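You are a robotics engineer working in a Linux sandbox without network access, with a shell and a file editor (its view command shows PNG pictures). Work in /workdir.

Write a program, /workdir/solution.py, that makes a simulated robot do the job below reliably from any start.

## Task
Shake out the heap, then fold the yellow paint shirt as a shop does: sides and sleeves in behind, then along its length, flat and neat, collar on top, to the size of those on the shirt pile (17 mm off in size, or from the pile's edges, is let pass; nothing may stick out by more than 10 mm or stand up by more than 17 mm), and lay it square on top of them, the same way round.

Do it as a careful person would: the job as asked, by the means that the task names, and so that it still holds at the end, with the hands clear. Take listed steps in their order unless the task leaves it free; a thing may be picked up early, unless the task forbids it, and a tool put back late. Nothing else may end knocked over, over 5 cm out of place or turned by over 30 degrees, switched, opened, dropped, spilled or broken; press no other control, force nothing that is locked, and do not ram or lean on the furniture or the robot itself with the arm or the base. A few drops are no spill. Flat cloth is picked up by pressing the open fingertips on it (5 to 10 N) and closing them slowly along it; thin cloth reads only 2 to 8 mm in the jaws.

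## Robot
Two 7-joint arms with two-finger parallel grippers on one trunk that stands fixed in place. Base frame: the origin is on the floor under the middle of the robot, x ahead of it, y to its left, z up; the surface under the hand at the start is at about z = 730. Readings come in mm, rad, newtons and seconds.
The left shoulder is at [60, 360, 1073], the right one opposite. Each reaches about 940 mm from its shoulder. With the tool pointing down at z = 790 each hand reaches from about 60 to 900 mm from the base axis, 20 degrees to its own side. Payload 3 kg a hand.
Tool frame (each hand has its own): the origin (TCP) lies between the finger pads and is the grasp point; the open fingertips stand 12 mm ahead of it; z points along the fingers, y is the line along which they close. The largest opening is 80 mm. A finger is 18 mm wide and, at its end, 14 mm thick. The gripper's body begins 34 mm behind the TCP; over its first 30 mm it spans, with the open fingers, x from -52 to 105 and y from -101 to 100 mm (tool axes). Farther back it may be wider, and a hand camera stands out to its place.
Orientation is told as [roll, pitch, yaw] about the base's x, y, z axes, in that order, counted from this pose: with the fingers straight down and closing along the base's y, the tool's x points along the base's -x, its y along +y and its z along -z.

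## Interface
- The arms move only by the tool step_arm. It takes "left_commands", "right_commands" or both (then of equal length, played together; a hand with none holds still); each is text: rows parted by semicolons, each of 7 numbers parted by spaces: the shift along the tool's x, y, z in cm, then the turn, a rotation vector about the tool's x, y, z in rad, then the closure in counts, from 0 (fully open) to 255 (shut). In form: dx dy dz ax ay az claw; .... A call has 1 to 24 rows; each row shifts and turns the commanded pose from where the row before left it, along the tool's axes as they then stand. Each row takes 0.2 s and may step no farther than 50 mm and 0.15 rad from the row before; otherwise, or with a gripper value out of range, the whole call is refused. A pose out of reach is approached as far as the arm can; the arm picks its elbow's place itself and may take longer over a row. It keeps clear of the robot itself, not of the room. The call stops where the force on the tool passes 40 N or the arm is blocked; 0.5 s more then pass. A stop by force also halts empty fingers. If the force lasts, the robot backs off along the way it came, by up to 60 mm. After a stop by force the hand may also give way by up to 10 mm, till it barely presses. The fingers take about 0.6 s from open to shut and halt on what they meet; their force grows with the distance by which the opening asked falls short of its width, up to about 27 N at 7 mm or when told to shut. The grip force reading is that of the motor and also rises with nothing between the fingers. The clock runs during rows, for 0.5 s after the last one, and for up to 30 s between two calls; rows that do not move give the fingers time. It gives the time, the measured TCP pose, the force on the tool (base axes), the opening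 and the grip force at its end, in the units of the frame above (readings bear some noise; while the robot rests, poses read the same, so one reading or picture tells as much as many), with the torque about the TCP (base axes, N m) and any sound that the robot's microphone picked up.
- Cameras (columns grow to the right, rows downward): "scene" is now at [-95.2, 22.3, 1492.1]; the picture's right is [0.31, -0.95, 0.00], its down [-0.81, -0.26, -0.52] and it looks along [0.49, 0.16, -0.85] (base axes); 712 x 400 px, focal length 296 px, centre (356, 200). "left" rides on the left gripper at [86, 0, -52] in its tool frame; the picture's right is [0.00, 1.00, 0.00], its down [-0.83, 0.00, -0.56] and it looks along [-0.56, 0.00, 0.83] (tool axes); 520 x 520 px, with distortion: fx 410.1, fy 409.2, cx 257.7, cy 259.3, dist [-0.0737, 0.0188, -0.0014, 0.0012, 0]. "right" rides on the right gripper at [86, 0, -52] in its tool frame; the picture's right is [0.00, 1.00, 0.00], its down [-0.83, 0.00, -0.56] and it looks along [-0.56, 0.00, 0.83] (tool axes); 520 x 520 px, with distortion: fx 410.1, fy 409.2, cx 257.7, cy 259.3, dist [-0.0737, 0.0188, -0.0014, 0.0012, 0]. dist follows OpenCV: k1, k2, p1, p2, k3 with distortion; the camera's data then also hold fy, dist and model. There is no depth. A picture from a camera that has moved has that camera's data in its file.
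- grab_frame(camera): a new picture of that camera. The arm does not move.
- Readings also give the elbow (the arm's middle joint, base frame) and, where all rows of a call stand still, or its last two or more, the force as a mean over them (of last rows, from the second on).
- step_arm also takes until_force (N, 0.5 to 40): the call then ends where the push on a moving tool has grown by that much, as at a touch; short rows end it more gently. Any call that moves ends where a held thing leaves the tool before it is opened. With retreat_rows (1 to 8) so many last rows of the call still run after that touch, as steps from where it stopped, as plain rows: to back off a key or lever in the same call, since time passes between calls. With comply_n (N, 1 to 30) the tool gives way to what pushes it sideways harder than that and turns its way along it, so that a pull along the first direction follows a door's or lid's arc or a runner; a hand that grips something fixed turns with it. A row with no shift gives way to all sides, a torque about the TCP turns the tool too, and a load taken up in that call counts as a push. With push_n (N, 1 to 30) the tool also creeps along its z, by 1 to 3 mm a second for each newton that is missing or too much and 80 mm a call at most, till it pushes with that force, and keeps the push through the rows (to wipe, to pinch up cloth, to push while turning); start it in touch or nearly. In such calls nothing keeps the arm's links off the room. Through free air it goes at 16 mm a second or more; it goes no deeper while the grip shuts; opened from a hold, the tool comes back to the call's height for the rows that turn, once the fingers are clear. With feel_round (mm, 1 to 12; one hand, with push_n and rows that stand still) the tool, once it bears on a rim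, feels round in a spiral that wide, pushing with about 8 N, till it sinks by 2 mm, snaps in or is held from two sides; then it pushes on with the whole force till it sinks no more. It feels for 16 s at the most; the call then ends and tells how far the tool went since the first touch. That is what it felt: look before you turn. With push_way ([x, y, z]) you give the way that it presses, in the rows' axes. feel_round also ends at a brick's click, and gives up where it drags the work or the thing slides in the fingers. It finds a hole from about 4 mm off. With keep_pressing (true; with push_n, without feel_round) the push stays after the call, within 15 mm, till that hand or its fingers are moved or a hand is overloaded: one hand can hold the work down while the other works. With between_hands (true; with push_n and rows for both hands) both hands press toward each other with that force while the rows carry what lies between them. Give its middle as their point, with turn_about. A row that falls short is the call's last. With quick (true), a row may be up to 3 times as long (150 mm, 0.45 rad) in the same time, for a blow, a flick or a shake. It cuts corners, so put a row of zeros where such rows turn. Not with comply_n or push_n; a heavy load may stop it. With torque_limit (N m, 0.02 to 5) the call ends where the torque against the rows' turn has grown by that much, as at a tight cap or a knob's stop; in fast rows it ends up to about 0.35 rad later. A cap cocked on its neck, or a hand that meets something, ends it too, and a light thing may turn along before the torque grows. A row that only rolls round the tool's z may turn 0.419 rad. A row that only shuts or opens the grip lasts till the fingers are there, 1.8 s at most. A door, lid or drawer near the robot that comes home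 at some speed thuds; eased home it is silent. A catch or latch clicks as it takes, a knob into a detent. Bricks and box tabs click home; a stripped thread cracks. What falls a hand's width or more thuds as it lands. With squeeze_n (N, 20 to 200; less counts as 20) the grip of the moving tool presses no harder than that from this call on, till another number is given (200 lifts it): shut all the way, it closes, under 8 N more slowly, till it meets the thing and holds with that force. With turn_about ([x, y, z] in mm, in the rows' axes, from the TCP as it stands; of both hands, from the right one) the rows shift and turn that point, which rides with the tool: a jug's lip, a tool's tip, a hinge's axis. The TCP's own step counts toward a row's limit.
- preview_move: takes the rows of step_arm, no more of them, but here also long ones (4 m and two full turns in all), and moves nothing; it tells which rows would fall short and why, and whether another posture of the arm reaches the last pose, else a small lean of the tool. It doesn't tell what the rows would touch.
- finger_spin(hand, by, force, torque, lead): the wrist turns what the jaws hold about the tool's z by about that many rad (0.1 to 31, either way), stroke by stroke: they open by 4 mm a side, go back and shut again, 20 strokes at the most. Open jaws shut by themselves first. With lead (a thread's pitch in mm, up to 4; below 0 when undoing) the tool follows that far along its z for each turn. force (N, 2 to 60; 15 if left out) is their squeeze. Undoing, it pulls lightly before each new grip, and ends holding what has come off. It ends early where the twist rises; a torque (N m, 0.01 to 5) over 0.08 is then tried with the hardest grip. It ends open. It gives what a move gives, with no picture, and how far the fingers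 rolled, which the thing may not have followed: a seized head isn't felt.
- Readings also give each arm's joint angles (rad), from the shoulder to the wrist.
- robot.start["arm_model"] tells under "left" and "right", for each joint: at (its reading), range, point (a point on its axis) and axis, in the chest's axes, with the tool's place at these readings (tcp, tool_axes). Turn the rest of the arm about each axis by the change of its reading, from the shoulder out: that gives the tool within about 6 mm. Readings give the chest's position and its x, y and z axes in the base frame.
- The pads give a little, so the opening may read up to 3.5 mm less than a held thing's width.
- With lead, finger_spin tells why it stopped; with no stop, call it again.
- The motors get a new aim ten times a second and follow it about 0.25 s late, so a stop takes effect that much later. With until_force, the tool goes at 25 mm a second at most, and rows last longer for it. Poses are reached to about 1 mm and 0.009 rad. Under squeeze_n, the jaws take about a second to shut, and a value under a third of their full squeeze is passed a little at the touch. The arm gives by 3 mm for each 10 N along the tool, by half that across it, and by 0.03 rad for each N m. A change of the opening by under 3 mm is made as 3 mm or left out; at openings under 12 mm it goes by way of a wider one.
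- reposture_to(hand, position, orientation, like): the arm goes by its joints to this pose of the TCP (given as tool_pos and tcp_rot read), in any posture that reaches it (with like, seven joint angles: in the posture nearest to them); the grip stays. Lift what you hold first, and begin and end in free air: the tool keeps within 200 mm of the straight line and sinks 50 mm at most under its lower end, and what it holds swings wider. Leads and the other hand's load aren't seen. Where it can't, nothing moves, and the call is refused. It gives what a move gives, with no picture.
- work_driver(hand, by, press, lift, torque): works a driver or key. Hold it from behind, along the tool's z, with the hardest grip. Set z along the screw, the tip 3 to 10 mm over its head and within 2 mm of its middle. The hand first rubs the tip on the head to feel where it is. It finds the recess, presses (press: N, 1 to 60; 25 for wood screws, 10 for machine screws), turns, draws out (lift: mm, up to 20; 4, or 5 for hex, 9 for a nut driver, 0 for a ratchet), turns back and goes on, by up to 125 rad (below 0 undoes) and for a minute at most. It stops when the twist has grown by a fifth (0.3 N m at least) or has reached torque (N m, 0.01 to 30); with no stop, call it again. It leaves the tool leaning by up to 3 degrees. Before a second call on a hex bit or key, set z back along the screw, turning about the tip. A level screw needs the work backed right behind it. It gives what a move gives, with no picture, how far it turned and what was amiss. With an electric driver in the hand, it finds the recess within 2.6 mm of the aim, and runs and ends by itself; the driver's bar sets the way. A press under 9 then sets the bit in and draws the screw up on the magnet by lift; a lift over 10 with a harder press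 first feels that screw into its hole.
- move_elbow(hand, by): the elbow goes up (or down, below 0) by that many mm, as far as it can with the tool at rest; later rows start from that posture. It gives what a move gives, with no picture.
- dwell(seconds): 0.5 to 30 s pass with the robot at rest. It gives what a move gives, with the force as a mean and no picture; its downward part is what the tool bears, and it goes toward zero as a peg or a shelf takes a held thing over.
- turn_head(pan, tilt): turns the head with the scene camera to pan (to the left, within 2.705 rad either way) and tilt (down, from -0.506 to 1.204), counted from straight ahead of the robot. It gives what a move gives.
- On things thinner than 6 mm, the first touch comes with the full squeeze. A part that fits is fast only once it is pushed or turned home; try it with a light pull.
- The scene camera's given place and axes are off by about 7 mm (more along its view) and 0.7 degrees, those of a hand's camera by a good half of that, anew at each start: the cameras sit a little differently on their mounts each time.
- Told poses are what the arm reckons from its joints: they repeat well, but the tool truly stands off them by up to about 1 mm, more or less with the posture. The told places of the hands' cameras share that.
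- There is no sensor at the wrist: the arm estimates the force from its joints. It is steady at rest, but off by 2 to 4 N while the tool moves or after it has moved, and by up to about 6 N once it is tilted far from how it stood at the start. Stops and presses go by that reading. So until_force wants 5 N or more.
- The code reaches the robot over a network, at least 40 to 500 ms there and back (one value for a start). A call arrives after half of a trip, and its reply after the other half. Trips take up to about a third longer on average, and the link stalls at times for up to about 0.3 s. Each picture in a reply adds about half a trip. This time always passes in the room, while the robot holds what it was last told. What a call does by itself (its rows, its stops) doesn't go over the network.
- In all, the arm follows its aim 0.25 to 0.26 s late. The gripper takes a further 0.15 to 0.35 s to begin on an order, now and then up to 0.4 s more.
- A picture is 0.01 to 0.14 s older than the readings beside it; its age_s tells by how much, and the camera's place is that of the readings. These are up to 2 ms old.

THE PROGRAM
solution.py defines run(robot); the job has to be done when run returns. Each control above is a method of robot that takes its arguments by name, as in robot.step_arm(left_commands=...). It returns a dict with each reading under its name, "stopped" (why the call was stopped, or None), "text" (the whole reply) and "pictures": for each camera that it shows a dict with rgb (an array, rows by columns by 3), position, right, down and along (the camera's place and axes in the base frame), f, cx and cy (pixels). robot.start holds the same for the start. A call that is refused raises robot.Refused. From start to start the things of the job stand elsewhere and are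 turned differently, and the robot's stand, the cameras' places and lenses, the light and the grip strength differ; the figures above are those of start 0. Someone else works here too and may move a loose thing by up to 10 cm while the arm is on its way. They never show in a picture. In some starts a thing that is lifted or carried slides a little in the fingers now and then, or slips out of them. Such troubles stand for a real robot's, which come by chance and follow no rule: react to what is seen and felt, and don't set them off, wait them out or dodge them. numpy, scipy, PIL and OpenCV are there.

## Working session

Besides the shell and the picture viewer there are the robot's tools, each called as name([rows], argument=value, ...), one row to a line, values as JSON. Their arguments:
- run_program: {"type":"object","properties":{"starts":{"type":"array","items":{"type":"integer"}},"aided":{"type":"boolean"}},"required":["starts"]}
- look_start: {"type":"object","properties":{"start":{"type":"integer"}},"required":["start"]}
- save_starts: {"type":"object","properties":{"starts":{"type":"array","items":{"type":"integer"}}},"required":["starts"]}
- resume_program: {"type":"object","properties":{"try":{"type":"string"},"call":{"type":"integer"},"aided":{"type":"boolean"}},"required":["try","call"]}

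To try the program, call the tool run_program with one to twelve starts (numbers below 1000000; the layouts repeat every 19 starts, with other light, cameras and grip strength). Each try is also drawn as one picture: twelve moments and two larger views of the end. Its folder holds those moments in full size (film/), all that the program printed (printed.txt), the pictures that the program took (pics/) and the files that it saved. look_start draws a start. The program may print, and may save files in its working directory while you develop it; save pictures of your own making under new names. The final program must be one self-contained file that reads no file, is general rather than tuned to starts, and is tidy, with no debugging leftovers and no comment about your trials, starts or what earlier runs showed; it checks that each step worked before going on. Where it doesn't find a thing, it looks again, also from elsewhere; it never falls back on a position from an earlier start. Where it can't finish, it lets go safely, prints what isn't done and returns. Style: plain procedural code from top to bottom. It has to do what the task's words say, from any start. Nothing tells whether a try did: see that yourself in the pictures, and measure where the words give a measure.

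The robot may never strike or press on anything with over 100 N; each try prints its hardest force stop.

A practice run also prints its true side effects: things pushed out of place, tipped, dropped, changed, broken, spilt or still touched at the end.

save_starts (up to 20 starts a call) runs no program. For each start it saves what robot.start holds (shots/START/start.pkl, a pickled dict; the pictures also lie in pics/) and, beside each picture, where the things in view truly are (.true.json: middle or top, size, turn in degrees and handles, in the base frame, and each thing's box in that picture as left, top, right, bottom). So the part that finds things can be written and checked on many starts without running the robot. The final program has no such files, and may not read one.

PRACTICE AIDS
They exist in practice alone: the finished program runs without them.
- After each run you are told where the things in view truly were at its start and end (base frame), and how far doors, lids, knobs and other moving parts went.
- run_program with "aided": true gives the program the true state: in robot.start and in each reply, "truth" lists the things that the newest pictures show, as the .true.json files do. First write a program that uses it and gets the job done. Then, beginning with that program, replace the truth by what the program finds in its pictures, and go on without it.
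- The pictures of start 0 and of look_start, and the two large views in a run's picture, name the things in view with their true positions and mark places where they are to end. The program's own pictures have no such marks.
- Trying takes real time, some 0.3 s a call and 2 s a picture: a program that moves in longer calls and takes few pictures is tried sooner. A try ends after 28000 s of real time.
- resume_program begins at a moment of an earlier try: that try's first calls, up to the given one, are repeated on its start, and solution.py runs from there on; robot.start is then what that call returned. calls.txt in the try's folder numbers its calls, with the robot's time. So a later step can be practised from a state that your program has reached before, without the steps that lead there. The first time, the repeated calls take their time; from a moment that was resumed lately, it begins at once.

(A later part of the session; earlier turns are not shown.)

```bash
cd /workdir; ls; ls dev runs; cat dev/lib2.py dev/vis0.py dev/cal1.py dev/kin0.py
```

```text
__pycache__
dev
pics
runs
shots
solution.py
start0
dev:
cal0.py
cal1.py
e1.py
e2.py
e3.py
e4.py
elb.py
ids.py
kin0.py
lib0.py
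lib1.py
lib2.py
mont.py
t.py
vis0.py

runs:
002_start4
003_start1
003_start3
003_start4
003_start7
004_start1
004_start3
004_start4
004_start7
005_start0
005_start1
005_start10
005_start15
005_start16
005_start2
005_start3
005_start4
005_start5
005_start6
005_start8
005_start9
import time, json, pickle
import numpy as np, cv2
from scipy.spatial.transform import Rotation as Rot

R0 = np.diag([-1.0, 1.0, -1.0])
TABLE = 730.0
HANDS = ('left', 'right')
SIDE = {'left': 1, 'right': -1}
OTHER = {'left': 'right', 'right': 'left'}
UP = np.array([0, 0, 1.0])
class S: pass
def rpy(r=0, p=0, y=0):
    return Rot.from_euler('xyz', [r, p, y]).as_matrix() @ R0
def turn(v): return Rot.from_rotvec(v).as_matrix()
def unit(v): v = np.asarray(v, float); return v/np.linalg.norm(v)
def claw(w): return int(round(255*(1-w/80)))
def log(*a):
    with open('log.txt', 'a') as f: print(*a, file=f)
def begin(robot):
    S.robot = robot; S.last = robot.start; S.t0 = time.time(); S.n = 0
    S.claw = {h: (255 if robot.start[h+'_width'] < 15 else claw(robot.start[h+'_width'])) for h in HANDS}
    S.cmd = {h: pose(h) for h in HANDS}
    np.set_printoptions(precision=1, suppress=True, linewidth=200)
def pose(h):
    return np.array(S.last[h+'_tool_pos'], float), rpy(*S.last[h+'_tcp_rot'])
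def show(tag=''):
    r = S.last
    log(f"[{S.n}] {tag} t={r['time_s']} real={time.time()-S.t0:.0f}", r['stopped'] or '')
    for h in HANDS:
        log('    ', h, r[h+'_tool_pos'], r[h+'_tcp_rot'], 'F', r[h+'_force'], 'w', r[h+'_width'], 'g', r[h+'_grasp_force'], 'q', r[h+'_joint angles'], 'e', r[h+'_elbow'])
    for l in r['text'].split('\n'):
        if not l.startswith(('taken', 'stops so', 'left_', 'right_', 'chest', 'head', 'time_s', 'left joints', 'right joints')): log('     !', l[:300])
    for th in r.get('truth', []):
        if 'yellow' in th['name']: log('     T', {k: v for k, v in th.items() if k not in ('name', 'box', 'corners')})
def call(name, **kw):
    r = getattr(S.robot, name)(**kw); S.n += 1
    S.last = {**S.last, **r, 'pictures': r.get('pictures', {})}
    return r
def play(paths, tag='', **kw):
    n = len(next(iter(paths.values())))
    for i in range(0, n, 24):
        cmd = {}
        for h, path in paths.items():
            p, R = S.cmd[h]
            rows = []
            for q, Q, c in path[i:i+24]:
                d = R.T @ (np.asarray(q) - p) / 10; a = Rot.from_matrix(R.T @ Q).as_rotvec()
                rows.append(' '.join(f'{v:.4f}' for v in (*d, *a)) + f' {int(c)}')
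                p, R = np.asarray(q, float), Q; S.claw[h] = int(c)
            cmd[h+'_commands'] = ';'.join(rows); S.cmd[h] = p, R
        r = call('step_arm', **cmd, **kw)
        cut = bool(r['stopped']) or 'out of reach' in r['text']
        for h in HANDS:
            (p, R), (q, Q) = S.cmd[h], pose(h)
            rv = Rot.from_matrix(Q @ R.T).as_rotvec()
            k = 1.0 if cut or np.linalg.norm(q-p) > 15 else 0.3 if q[2] > 820 and np.linalg.norm(r[h+'_force']) < 6 else 0.0
            S.cmd[h] = p+k*(q-p), turn(k*rv) @ R
        if cut: break
    show(tag)
    ok = True
    for h, path in paths.items():
        e = np.linalg.norm(pose(h)[0]-path[-1][0]); a = Rot.from_matrix(pose(h)[1].T@path[-1][1]).magnitude()
        if e > 7 or a > 0.04: log(f'     SHORT {tag} {h} {e:.0f} mm {a:.2f} rad'); ok = False
    return ok
def glide(ways, tag='', step=45, rot=0.14, **kw):
    """ways: list of {hand: (pos, R, claw)}"""
    hs = [h for h in HANDS if any(h in w for w in ways)]
    cur = {h: (*S.cmd[h], S.claw[h]) for h in hs}; paths = {h: [] for h in hs}
    for w in ways:
        n = w.get('rows', 1); T = {}
        for h in hs:
            p, R, c0 = cur[h]; t = tuple(w.get(h, ()))+(None,)*3
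            q = p if t[0] is None else np.array(t[0], float); Q = R if t[1] is None else t[1]; c = c0 if t[2] is None else t[2]
            rv = Rot.from_matrix(Q @ R.T).as_rotvec()
            n = max(n, int(np.ceil(np.linalg.norm(q-p)/w.get('step', step))), int(np.ceil(np.linalg.norm(rv)/rot)))
            T[h] = p, R, q, rv, c0, c; cur[h] = q, Q, c
        for h, (p, R, q, rv, c0, c) in T.items():
            paths[h] += [(p+(q-p)*k/n, turn(rv*k/n)@R, c0+(c-c0)*k/n) for k in range(1, n+1)]
    return play(paths, tag, **kw)
def go(tag='', **kw):
    w = {h: kw.pop(h) for h in (*HANDS, 'rows') if h in kw}
    return glide([w], tag, **kw)
def snap(cam, tag=''):
    r = call('grab_frame', camera=cam); show('snap '+cam+' '+tag)
    return r['pictures'][cam]
def truth():
    return {th['name']: th for th in S.last['truth']}

def rays(pic, px):
    px = np.asarray(px, float).reshape(-1, 2)
    K = np.array([[pic['f'], 0, pic['cx']], [0, pic.get('fy', pic['f']), pic['cy']], [0, 0, 1]])
    n = cv2.undistortPoints(px[:, None], K, np.array(pic.get('dist', np.zeros(5)), float))[:, 0]
    return n[:, :1]*np.array(pic['right']) + n[:, 1:]*np.array(pic['down']) + np.array(pic['along'])
def on_plane(pic, px, z):
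    d = rays(pic, px); p = np.array(pic['position'])
    return p + d*((z-p[2])/d[:, 2])[:, None]
def project(pic, P):
    q = np.asarray(P, float) - np.array(pic['position'])
    z = q @ np.array(pic['along']); z = np.where(z > 1, z, np.nan)
    x = q @ np.array(pic['right'])/z; y = q @ np.array(pic['down'])/z
    k1, k2, p1, p2, k3 = pic.get('dist', np.zeros(5)); r2 = x*x+y*y
    s = 1+r2*(k1+r2*(k2+r2*k3))
    u = x*s+2*p1*x*y+p2*(r2+2*x*x); v = y*s+p1*(r2+2*y*y)+2*p2*x*y
    return np.stack([u*pic['f']+pic['cx'], v*pic.get('fy', pic['f'])+pic['cy']], -1)
def ortho(pic, z=732, x=(150, 1000), y=(-700, 600), res=2.0):
    X, Y = np.meshgrid(np.arange(x[1], x[0], -res), np.arange(y[1], y[0], -res), indexing='ij')
    uv = np.nan_to_num(project(pic, np.stack([X, Y, X*0+z], -1)), nan=-9).astype(np.float32)
    return cv2.remap(pic['rgb'], uv[..., 0], uv[..., 1], cv2.INTER_LINEAR)
def yellow(rgb):
    hsv = cv2.cvtColor(rgb, cv2.COLOR_RGB2HSV)
    m = ((hsv[..., 0] >= 15) & (hsv[..., 0] <= 32) & (hsv[..., 1] > 150) & (hsv[..., 2] > 25)).astype(np.uint8)
    m = cv2.morphologyEx(m, cv2.MORPH_OPEN, np.ones((3, 3), np.uint8))
    cs = cv2.findContours(m, cv2.RETR_EXTERNAL, cv2.CHAIN_APPROX_NONE)[0]
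    out = np.zeros_like(m)
    if cs: cv2.drawContours(out, [max(cs, key=cv2.contourArea)], 0, 1, -1)
    return out
def pixels(m):
    return np.argwhere(m)[:, ::-1].astype(float)
def load_pic(path):
    p = json.load(open(path[:-4]+'.json')); p['rgb'] = cv2.imread(path)[..., ::-1].copy(); return p
from scipy.optimize import least_squares
from scipy.spatial import cKDTree
def remount(pic, d):
    A = np.column_stack([pic['right'], pic['down'], pic['along']])
    B = A @ turn(np.asarray(d[3:6])/500)
    return {**pic, 'position': pic['position']+A@d[:3], 'right': B[:, 0], 'down': B[:, 1], 'along': B[:, 2]}
def spots(pic):
    rgb = pic['rgb']
    back = cv2.medianBlur(rgb, 31).astype(np.float32)+4
    dark = (1-(cv2.GaussianBlur(rgb.astype(np.float32), (0, 0), 1.0)+4)/back).max(2)
    grey = back.mean(2)
    bare = (grey > 0.55*np.percentile(grey, 70)) & (np.ptp(back, axis=2) < 0.3*grey)
    bare = cv2.erode(bare.astype(np.uint8), np.ones((25, 25), np.uint8), borderValue=0)
    n, lab, st, c = cv2.connectedComponentsWithStats((dark > 0.13).astype(np.uint8))
    out = []
    for i in range(1, n):
        x, y, w, h, a = st[i]
        if 4 <= a <= 300 and max(w, h) < 2.5*min(w, h) and bare[int(c[i, 1]), int(c[i, 0])]:
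            wt = np.where(lab[y:y+h, x:x+w] == i, dark[y:y+h, x:x+w]-0.1, 0)
            out.append([x+wt.sum(0)@np.arange(w)/wt.sum(), y+wt.sum(1)@np.arange(h)/wt.sum()])
    return np.array(out).reshape(-1, 2)
def calibrate(shots, zsig=1.0):
    px = [spots(p) for _, p in shots]
    def points(x):
        return [on_plane(remount(p, x[:6] if h == 'left' else x[6:12]), u, TABLE+x[12]) [:, :2] if len(u) else np.zeros((0, 2)) for (h, p), u in zip(shots, px)]
    x = np.zeros(13)
    for gate in (18, 8, 3):
        P = points(x); pairs = []
        for i in range(len(P)):
            for j in range(i):
                if len(P[i]) and len(P[j]):
                    d = np.linalg.norm(P[i][:, None]-P[j], axis=2)
                    a = np.arange(len(d)); b = d.argmin(1)
                    k = (d[a, b] < gate) & (d.argmin(0)[b] == a)
                    pairs.append((i, j, a[k], b[k]))
        def res(x):
            P = points(x)
            return np.concatenate([(P[i][a]-P[j][b]).ravel() for i, j, a, b in pairs]+[x[:12]/4, [x[12]/zsig]])
        f = least_squares(res, x, loss='soft_l1', f_scale=gate/6); x = f.x
    log('CAL', len(f.fun)//2, np.median(abs(f.fun)).round(2), x.round(2).tolist())
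    return x
def chain(model, q):
    R, t = np.eye(3), np.array([0, 0, 1073.0]); P, A = [], []
    for p, a, d in zip(model['point'], model['axis'], np.asarray(q)-model['at']):
        P.append(R@p+t); A.append(R@a); T = turn(np.asarray(a)*d)
        t = t+R@(p-T@p); R = R@T
    P, A = np.array(P), np.array(A); tcp = R@model['tcp']+t
    return tcp, R@np.array(model['tool_axes']).T, np.vstack([np.cross(A, tcp-P).T/1000, A.T]), P
```

```bash
cd /workdir; cat dev/e4.py dev/ids.py dev/mont.py; cat shots/0/pics/*scene.true.json | head -150
```

```text
def out(h, a=0.0, lean=0.0, roll=0.0):
    return turn([0, 0, a]) @ rpy(0, 0, -SIDE[h]*np.pi/2) @ turn([0, -lean, 0]) @ turn([roll*SIDE[h], 0, 0])
def pair(c, d, a=0.0, lean=0.0, roll=0.0):
    return {h: (np.array(c, float)+turn([0, 0, a])@[0, SIDE[h]*d/2, 0], out(h, a, lean, roll)) for h in HANDS}
def facing(h, cam):
    """tool down, camera towards cam"""
    a = np.arctan2(cam[1], cam[0])-SIDE[h]*np.pi/2
    return out(h, a)
GX, GY = np.meshgrid(np.arange(950, 150, -1.0), np.arange(400, -450, -1.0), indexing='ij')
def look(X, Y):
    go('lookpose', **{h: (*v, 0) for h, v in pair([X, Y, 1150], 400, 0, -0.25).items()})
    pics = {h: remount(snap(h), S.mount[h]) for h in HANDS}
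    os_ = [ortho(pics[h], 733, (150, 950), (-450, 400), 1.0) for h in HANDS]
    S.k = getattr(S, 'k', 0)+1
    cv2.imwrite(f'look{S.k}.png', np.hstack(os_)[..., ::-1])
    pickle.dump((pics, S.last.get('truth')), open(f'look{S.k}.pkl', 'wb'))
    m = yellow(os_[0]) & yellow(os_[1])
    return np.column_stack([GX[m > 0], GY[m > 0]])
def pinch2(T, w):
    glide([{h: ([*p, 900], R, claw(w)) for h, (p, R) in T.items()}, {h: ([*p, 765], R) for h, (p, R) in T.items()},
           {'step': 12, **{h: ([*p, 742.5], R) for h, (p, R) in T.items()}}], 'down')
    go('close', **{h: (None, None, 255) for h in T})
    for h in T: snap(h)
def relay(X, Y, x0, way, shake, hang, sweep):
    P = {h: pose(h)[0] for h in HANDS}; d = np.linalg.norm(P['left']-P['right'])
    glide([{h: (P[h]+[0, 0, 80],) for h in HANDS}, pair([X, Y, 730+hang+70], d-10)], 'lift')
    go('stretch', **pair([X, Y, 730+hang+70], 560), until_force=6, step=10)
    d = np.linalg.norm(pose('left')[0]-pose('right')[0]); log('SPAN', d)
    d -= 12
    go('ease', **pair([X, Y, 730+hang+70], d))
    c = dict(S.cmd)
    seq = {0: [(0, 90), (0, 0), (0, 90), (0, 0)], 1: [(60, 0), (-30, 0), (60, 0), (0, 0)], 2: [(50, 80), (0, 0), (50, 80), (0, 0)]}[shake]
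    play({h: [(c[h][0]+[dx, 0, dz], c[h][1], 255) for dx, dz in seq] for h in HANDS}, 'shake', quick=True)
    snap('scene')
    xa, xb = (x0+hang+130, x0+70) if way < 0 else (x0+50, x0+hang+130)
    go('prelay', **pair([xa, Y, 730+hang+30], d, 0, 0, 0.6 if way < 0 else 0))
    glide([pair([xb-way*90, Y, 800], d, 0, 0, -way*0.3), {'step': 30, **pair([xb, Y, 754], d, 0, 0, -way*0.15)}], 'lay')
    go('open', **{h: (None, None, claw(40)) for h in HANDS})
    glide([pair([xb+way*sweep, Y, 752], d, 0, 0, 0), pair([xb+way*sweep, Y, 850], d)], 'off')
def run(robot):
    begin(robot); sid = start_id(robot); v = [0, 1, 2, 3, 4, 5, 6, 8, 9, 10, 15, 16].index(sid); log('START', sid, v)
    shots = [(h, robot.start['pictures'][h]) for h in HANDS]
    call('turn_head', pan=0.0, tilt=0.85)
    for z, d, a, lean in ((1050, 420, -1.4, 0.0), (920, 400, 0, -0.1), (1000, 330, 1.0, -0.2)):
        go('cal', **{h: ([620, SIDE[h]*d/2-50, z], out(h, -SIDE[h]*a, lean)) for h in HANDS})
        shots += [(h, snap(h)) for h in HANDS]
    x = calibrate(shots); S.mount = {'left': x[:6], 'right': x[6:12]}
    t = truth()['yellow paint shirt']; x0 = round((t['centre'][0]-180)/50)*50+10; Y = t['centre'][1]-100 if t['centre'][1] > 50 else -60
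    Y = max(Y, -60); X = x0+290
    for rnd in range(3):
        M = look(X, Y); t = truth()['yellow paint shirt']; C = np.array(t['own_corners'])[:, :2]
        K = C[:2] if rnd == 1 else C[2:]
        K = K[np.argsort(-K[:, 1])]; T = {}
        for h, k in zip(HANDS, K):
            near = M[np.linalg.norm(M-k, axis=1) < 45].mean(0); b = unit(k-near)
            along = unit(k-K.mean(0)); n = np.array([-along[1], along[0]]); n *= np.sign(n@(k-M.mean(0)))
            if rnd == 0:
                if v % 2 == 0: T[h] = k-26*b, facing(h, b)
                else:
                    c = np.array([-b[1], b[0]]); c *= np.sign(c[1]*SIDE[h]); T[h] = k-22*b, facing(h, c)
            else:
                if rnd == 2:
                    top = unit(k-np.array(t['neck'][:2])); along = top; n = np.array([-top[1], top[0]]); n *= np.sign(n@(k-M.mean(0)))
                T[h] = k-18*along-(12, 18)[v % 2]*n, facing(h, along)
        pinch2(T, 50 if rnd == 0 else (40, 50)[v % 2])
        way = (1, -1)[(v//2+rnd) % 2]
        relay(X, Y, x0, way, v//4, 390 if rnd == 1 else 360, (0, 35)[(v//4+v) % 2])
    look(X, Y)
IDS = {608839: 0, 407568: 1, 534032: 2, 601611: 3, 640289: 4, 409057: 5, 490482: 6, 527770: 7, 612360: 8, 589675: 9, 581996: 10, 478564: 11, 581303: 12, 508332: 13, 583512: 14, 549209: 15, 620863: 16, 516627: 17, 650941: 18}
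def start_id(robot): return IDS.get(round(robot.start['left_tool_pos'][0]+robot.start['right_tool_pos'][0]*1000), 0)
import sys,cv2,numpy as np
out=sys.argv[1]; cols=int(sys.argv[2]); h=int(sys.argv[3]); fs=sys.argv[4:]
ims=[]
for f in fs:
    im=cv2.imread(f); s=h/im.shape[0]; im=cv2.resize(im,None,fx=s,fy=s,interpolation=cv2.INTER_AREA if s<1 else cv2.INTER_CUBIC)
    p=f.split('/'); cv2.putText(im,(p[-3][:12]+' ' if len(p)>2 and p[-3][0].isdigit() else '')+p[-1][:-4],(3,14),0,0.45,(0,0,255),1)
    ims.append(im)
rows=[np.hstack(ims[i:i+cols]) for i in range(0,len(ims),cols)]
W=max(r.shape[1] for r in rows)
cv2.imwrite(out,np.vstack([np.pad(r,((0,0),(0,W-r.shape[1]),(0,0))) for r in rows]))
{"time_s": 0.0, "things": [{"name": "yellow paint shirt", "centre": [385.0, 59.0, 762.0], "corners": [[486.0, 7.0, 734.0], [337.0, 176.0, 738.0], [287.0, 103.0, 732.0], [456.0, -41.0, 734.0]], "top_z": 841.0, "own_corners": [[464.0, 63.0, 731.0], [392.0, 54.0, 731.0], [336.0, 157.0, 731.0], [440.0, -18.0, 731.0]], "lies_open": 0.2, "neck": [301.0, 81.0, 735.0], "box": [352, 171, 431, 227]}, {"name": "laundry tray", "centre": [623.0, 414.0, 755.0], "size": [310.0, 240.0, 50.0], "yaw": -12.0, "tilt": 0, "foot_top_z": [730.0, 780.0], "box": [260, 83, 362, 162]}, {"name": "folded purple paint shirt", "centre": [666.0, -536.0, 761.0], "size": [189.0, 229.0, 21.0], "yaw": -82.0, "tilt": 0, "foot_top_z": [751.0, 772.0], "box": [568, 145, 643, 206]}]}
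```

```bash
cd /workdir; ls runs/005_start0 runs/005_start0/* | head -100; python dev/mont.py /tmp/m.png 4 330 runs/005_start{0,6,15,2}/look{2,3,4}.png >/dev/null; python - <<'E'
import cv2,numpy as np
rows=[]
for s in (0,6,15,2):
    ims=[]
    for k in (1,2,3,4):
        try:
            im=cv2.imread(f'runs/005_start{s}/look{k}.png'); im=im[:,:850]; ims.append(cv2.resize(im,None,fx=.5,fy=.5,interpolation=cv2.INTER_AREA))
        except Exception as e: ims.append(np.zeros((400,425,3),np.uint8))
    rows.append(np.hstack(ims))
cv2.imwrite('/tmp/m.png',np.vstack(rows))
E
```

```text
runs/005_start0/calls.txt
runs/005_start0/film.png
runs/005_start0/log.txt
runs/005_start0/look1.pkl
runs/005_start0/look1.png
runs/005_start0/look2.pkl
runs/005_start0/look2.png
runs/005_start0/look3.pkl
runs/005_start0/look3.png
runs/005_start0/look4.pkl
runs/005_start0/look4.png
runs/005_start0/printed.txt
runs/005_start0/solution.py

runs/005_start0:
calls.txt
film
film.png
log.txt
look1.pkl
look1.png
look2.pkl
look2.png
look3.pkl
look3.png
look4.pkl
look4.png
pics
printed.txt
solution.py

runs/005_start0/film:
00_0s.png
01_14s.png
02_19s.png
03_30s.png
04_38s.png
05_49s.png
06_56s.png
07_63s.png
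08_76s.png
09_89s.png
10_93s.png
11_102s.png

runs/005_start0/pics:
000_left.json
000_left.png
000_right.json
000_right.png
000_scene.json
000_scene.png
003_left.json
003_left.png
004_right.json
004_right.png
007_left.json
007_left.png
008_right.json
008_right.png
010_left.json
010_left.png
011_right.json
011_right.png
014_left.json
014_left.png
015_right.json
015_right.png
020_left.json
020_left.png
021_right.json
021_right.png
028_scene.json
028_scene.png
036_left.json
036_left.png
037_right.json
037_right.png
041_left.json
041_left.png
042_right.json
042_right.png
048_scene.json
048_scene.png
056_left.json
056_left.png
057_right.json
057_right.png
061_left.json
061_left.png
062_right.json
062_right.png
068_scene.json
068_scene.png
075_left.json
075_left.png
076_right.json
076_right.png
```

View /tmp/m.png

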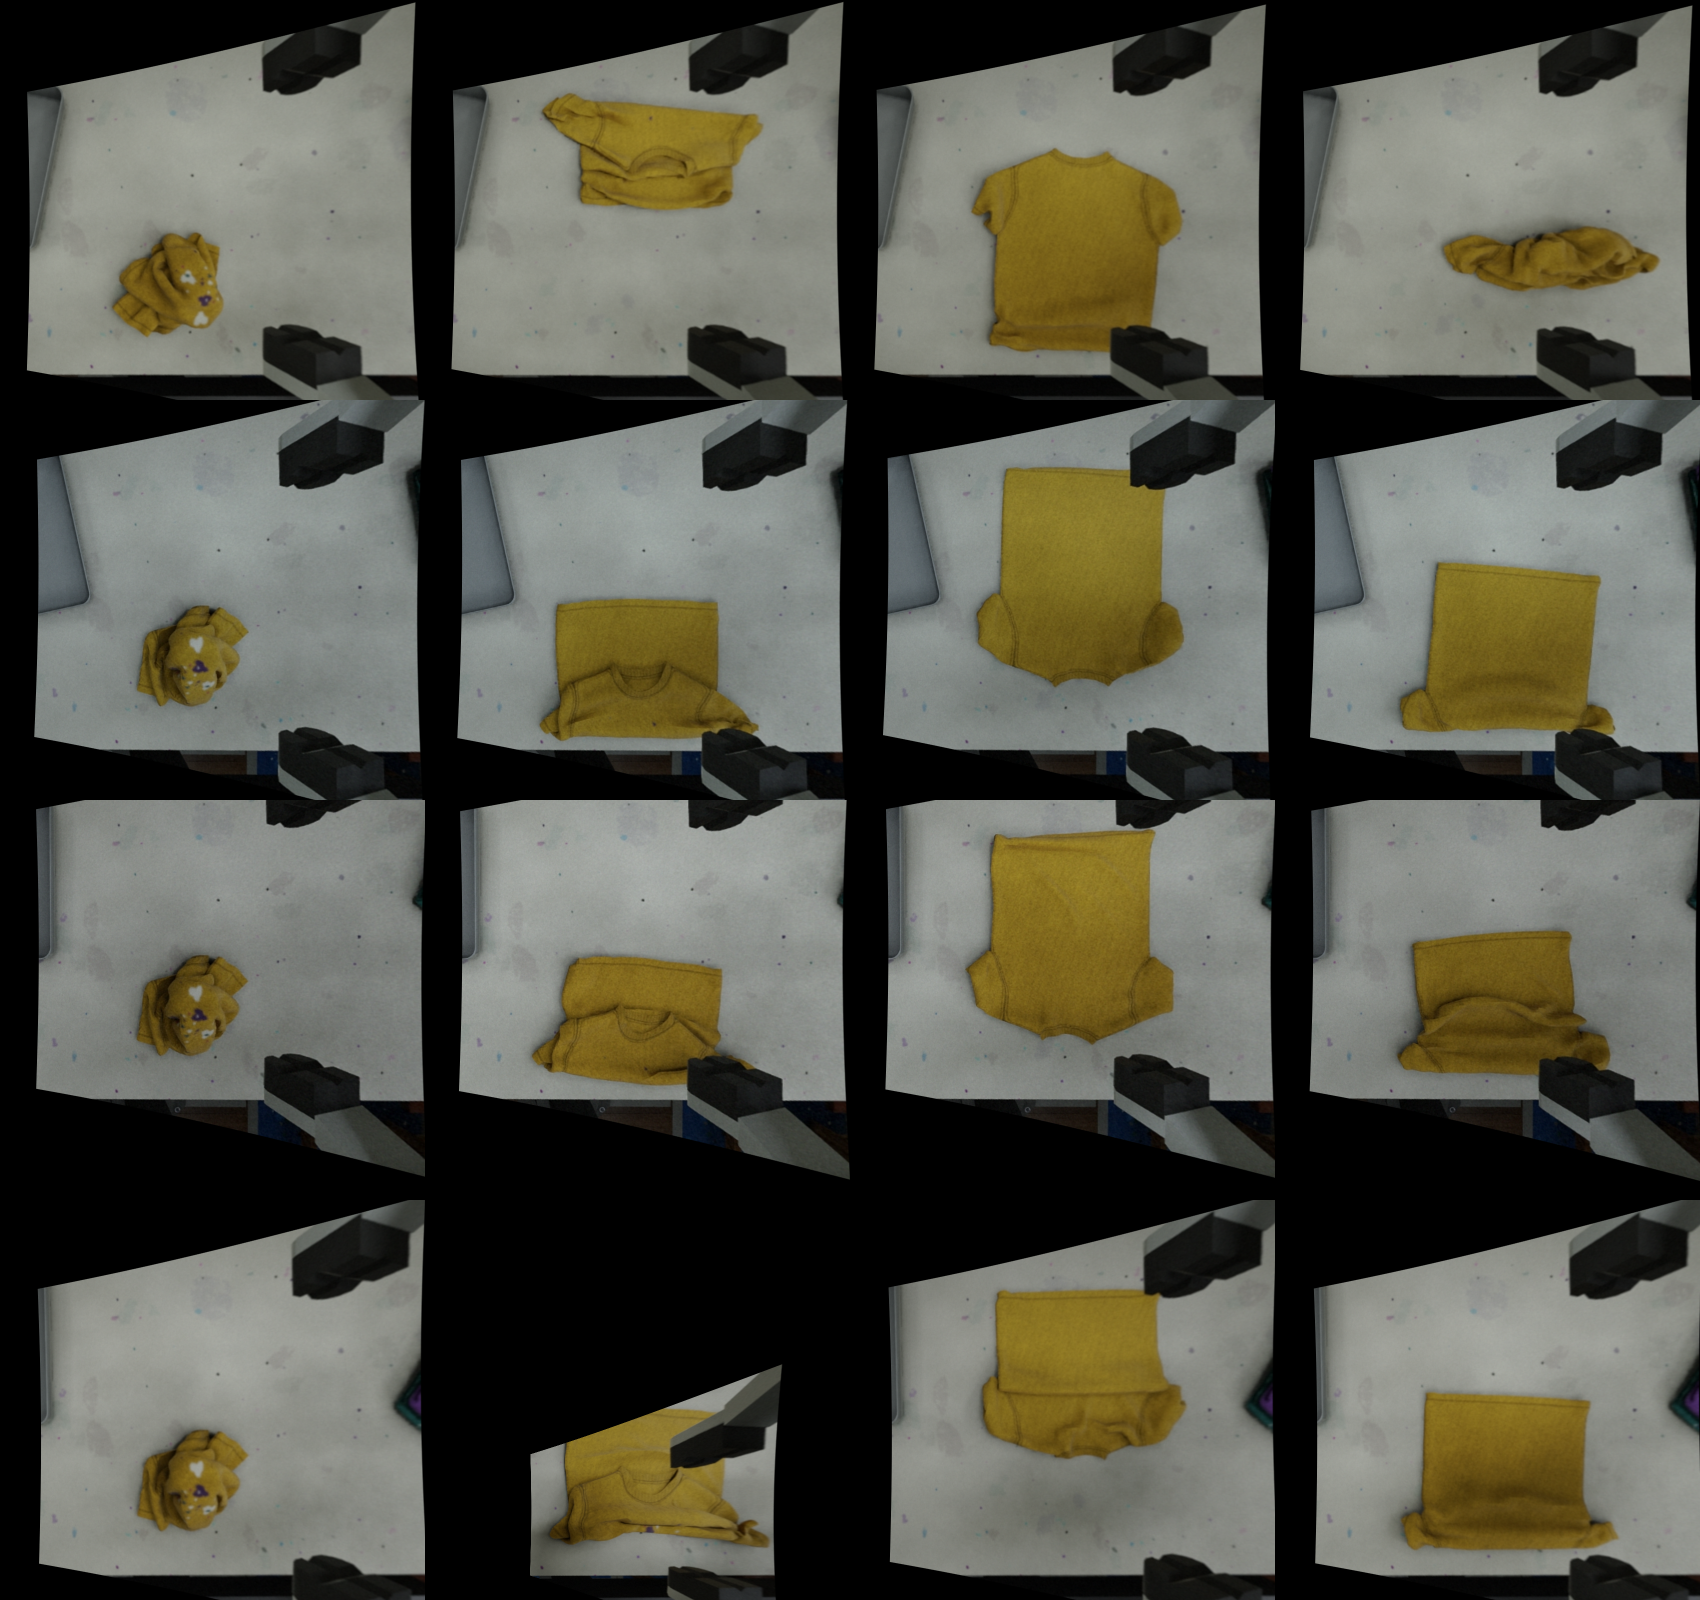

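View /workdir/start0/pics/000_scene.png

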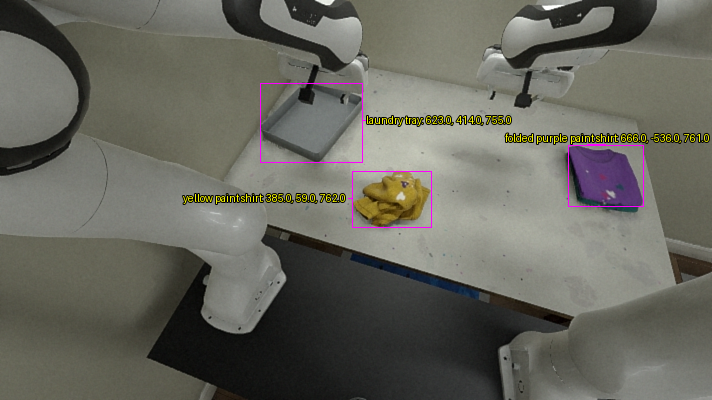

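```bash
cd /workdir; python - <<'E'
import cv2,numpy as np
rows=[]
for s in (0,6,15):
    im=cv2.imread(f'runs/005_start{s}/look3.png')
    a=im[:,:850]; b=im[:,850:]
    y0={0:250,6:100,15:20}[s]
    rows.append(np.hstack([a[y0:y0+520,150:700],b[y0:y0+520,150:700]]))
cv2.imwrite('/tmp/m.png',np.clip(np.vstack(rows)*1.5,0,255).astype(np.uint8))
E
grep -h "T {" runs/005_start6/log.txt | tail -12 | cut -c1-400; cat runs/005_start6/calls.txt | head -80
```

```text
     T {'centre': [554.0, -65.0, 1050.0], 'top_z': 1169.0, 'own_corners': [[557.0, 74.0, 838.0], [558.0, -239.0, 865.0], [542.0, -233.0, 1142.0], [550.0, 114.0, 1146.0]], 'lies_open': 0.16, 'neck': [516.0, -55.0, 1054.0]}
     T {'centre': [553.0, -64.0, 1056.0], 'top_z': 1169.0, 'own_corners': [[583.0, 71.0, 846.0], [574.0, -236.0, 867.0], [543.0, -248.0, 1141.0], [549.0, 129.0, 1145.0]], 'lies_open': 0.17, 'neck': [512.0, -51.0, 1070.0]}
     T {'centre': [555.0, -65.0, 1055.0], 'top_z': 1170.0, 'own_corners': [[582.0, 73.0, 844.0], [570.0, -238.0, 867.0], [543.0, -244.0, 1143.0], [550.0, 124.0, 1146.0]], 'lies_open': 0.16, 'neck': [524.0, -52.0, 1063.0]}
     T {'centre': [558.0, -64.0, 1055.0], 'top_z': 1169.0, 'own_corners': [[618.0, 65.0, 848.0], [603.0, -233.0, 868.0], [544.0, -244.0, 1142.0], [553.0, 126.0, 1143.0]], 'lies_open': 0.3, 'neck': [484.0, -52.0, 1082.0]}
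     T {'centre': [556.0, -64.0, 1054.0], 'top_z': 1170.0, 'own_corners': [[583.0, 69.0, 843.0], [601.0, -217.0, 869.0], [543.0, -244.0, 1143.0], [550.0, 123.0, 1147.0]], 'lies_open': 0.15, 'neck': [550.0, -52.0, 1061.0]}
     T {'centre': [684.0, -63.0, 1026.0], 'top_z': 1143.0, 'own_corners': [[707.0, 78.0, 814.0], [709.0, -232.0, 833.0], [685.0, -243.0, 1116.0], [673.0, 123.0, 1123.0]], 'lies_open': 0.15, 'neck': [652.0, -53.0, 1040.0]}
     T {'centre': [418.0, -66.0, 737.0], 'top_z': 766.0, 'own_corners': [[633.0, 78.0, 736.0], [611.0, -241.0, 733.0], [326.0, -246.0, 741.0], [326.0, 122.0, 743.0]], 'lies_open': 0.73, 'neck': [385.0, -54.0, 732.0]}
     T {'centre': [419.0, -65.0, 737.0], 'top_z': 765.0, 'own_corners': [[633.0, 78.0, 735.0], [610.0, -241.0, 733.0], [330.0, -246.0, 741.0], [334.0, 122.0, 741.0]], 'lies_open': 0.72, 'neck': [386.0, -52.0, 732.0]}
     T {'centre': [407.0, -65.0, 737.0], 'top_z': 766.0, 'own_corners': [[626.0, 77.0, 736.0], [598.0, -244.0, 733.0], [312.0, -245.0, 741.0], [310.0, 120.0, 742.0]], 'lies_open': 0.73, 'neck': [380.0, -52.0, 732.0]}
     T {'centre': [407.0, -65.0, 737.0], 'top_z': 766.0, 'own_corners': [[626.0, 77.0, 736.0], [598.0, -244.0, 733.0], [312.0, -245.0, 741.0], [310.0, 120.0, 742.0]], 'lies_open': 0.73, 'neck': [380.0, -52.0, 732.0]}
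     T {'centre': [407.0, -65.0, 737.0], 'top_z': 766.0, 'own_corners': [[626.0, 77.0, 736.0], [598.0, -244.0, 733.0], [312.0, -245.0, 741.0], [310.0, 120.0, 742.0]], 'lies_open': 0.73, 'neck': [380.0, -52.0, 732.0]}
     T {'centre': [407.0, -65.0, 737.0], 'top_z': 766.0, 'own_corners': [[626.0, 77.0, 736.0], [598.0, -244.0, 733.0], [312.0, -245.0, 741.0], [310.0, 120.0, 742.0]], 'lies_open': 0.73, 'neck': [380.0, -52.0, 732.0]}
1 1.3 s turn_head
2 3.0 s step_arm
3 3.2 s grab_frame
4 3.5 s grab_frame
5 6.5 s step_arm
6 6.7 s grab_frame
7 7.0 s grab_frame
8 9.5 s step_arm
9 9.7 s grab_frame
10 10.0 s grab_frame
11 14.4 s step_arm
12 14.6 s grab_frame
13 14.9 s grab_frame
14 19.5 s step_arm
15 22.4 s step_arm
16 22.5 s grab_frame
17 22.8 s grab_frame
18 26.5 s step_arm
19 32.3 s step_arm
20 33.2 s step_arm
21 34.8 s step_arm
22 35.0 s grab_frame
23 37.4 s step_arm
24 41.4 s step_arm
25 42.9 s step_arm
26 47.6 s step_arm
27 50.1 s step_arm
28 50.2 s grab_frame
29 50.5 s grab_frame
30 54.2 s step_arm
31 55.5 s step_arm
32 55.7 s grab_frame
33 56.0 s grab_frame
34 59.0 s step_arm
35 61.2 s step_arm
36 62.1 s step_arm
37 64.0 s step_arm
38 64.2 s grab_frame
39 66.2 s step_arm
40 70.1 s step_arm
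41 71.4 s step_arm
42 73.0 s step_arm
43 76.9 s step_arm
44 77.0 s grab_frame
45 77.3 s grab_frame
46 81.1 s step_arm
47 82.6 s step_arm
48 82.8 s grab_frame
49 83.1 s grab_frame
50 86.7 s step_arm
51 88.5 s step_arm
52 89.3 s step_arm
53 90.9 s step_arm
54 91.1 s grab_frame
55 93.5 s step_arm
56 97.5 s step_arm
57 99.0 s step_arm
58 100.8 s step_arm
59 104.1 s step_arm
60 104.3 s grab_frame
61 104.6 s grab_frame
```

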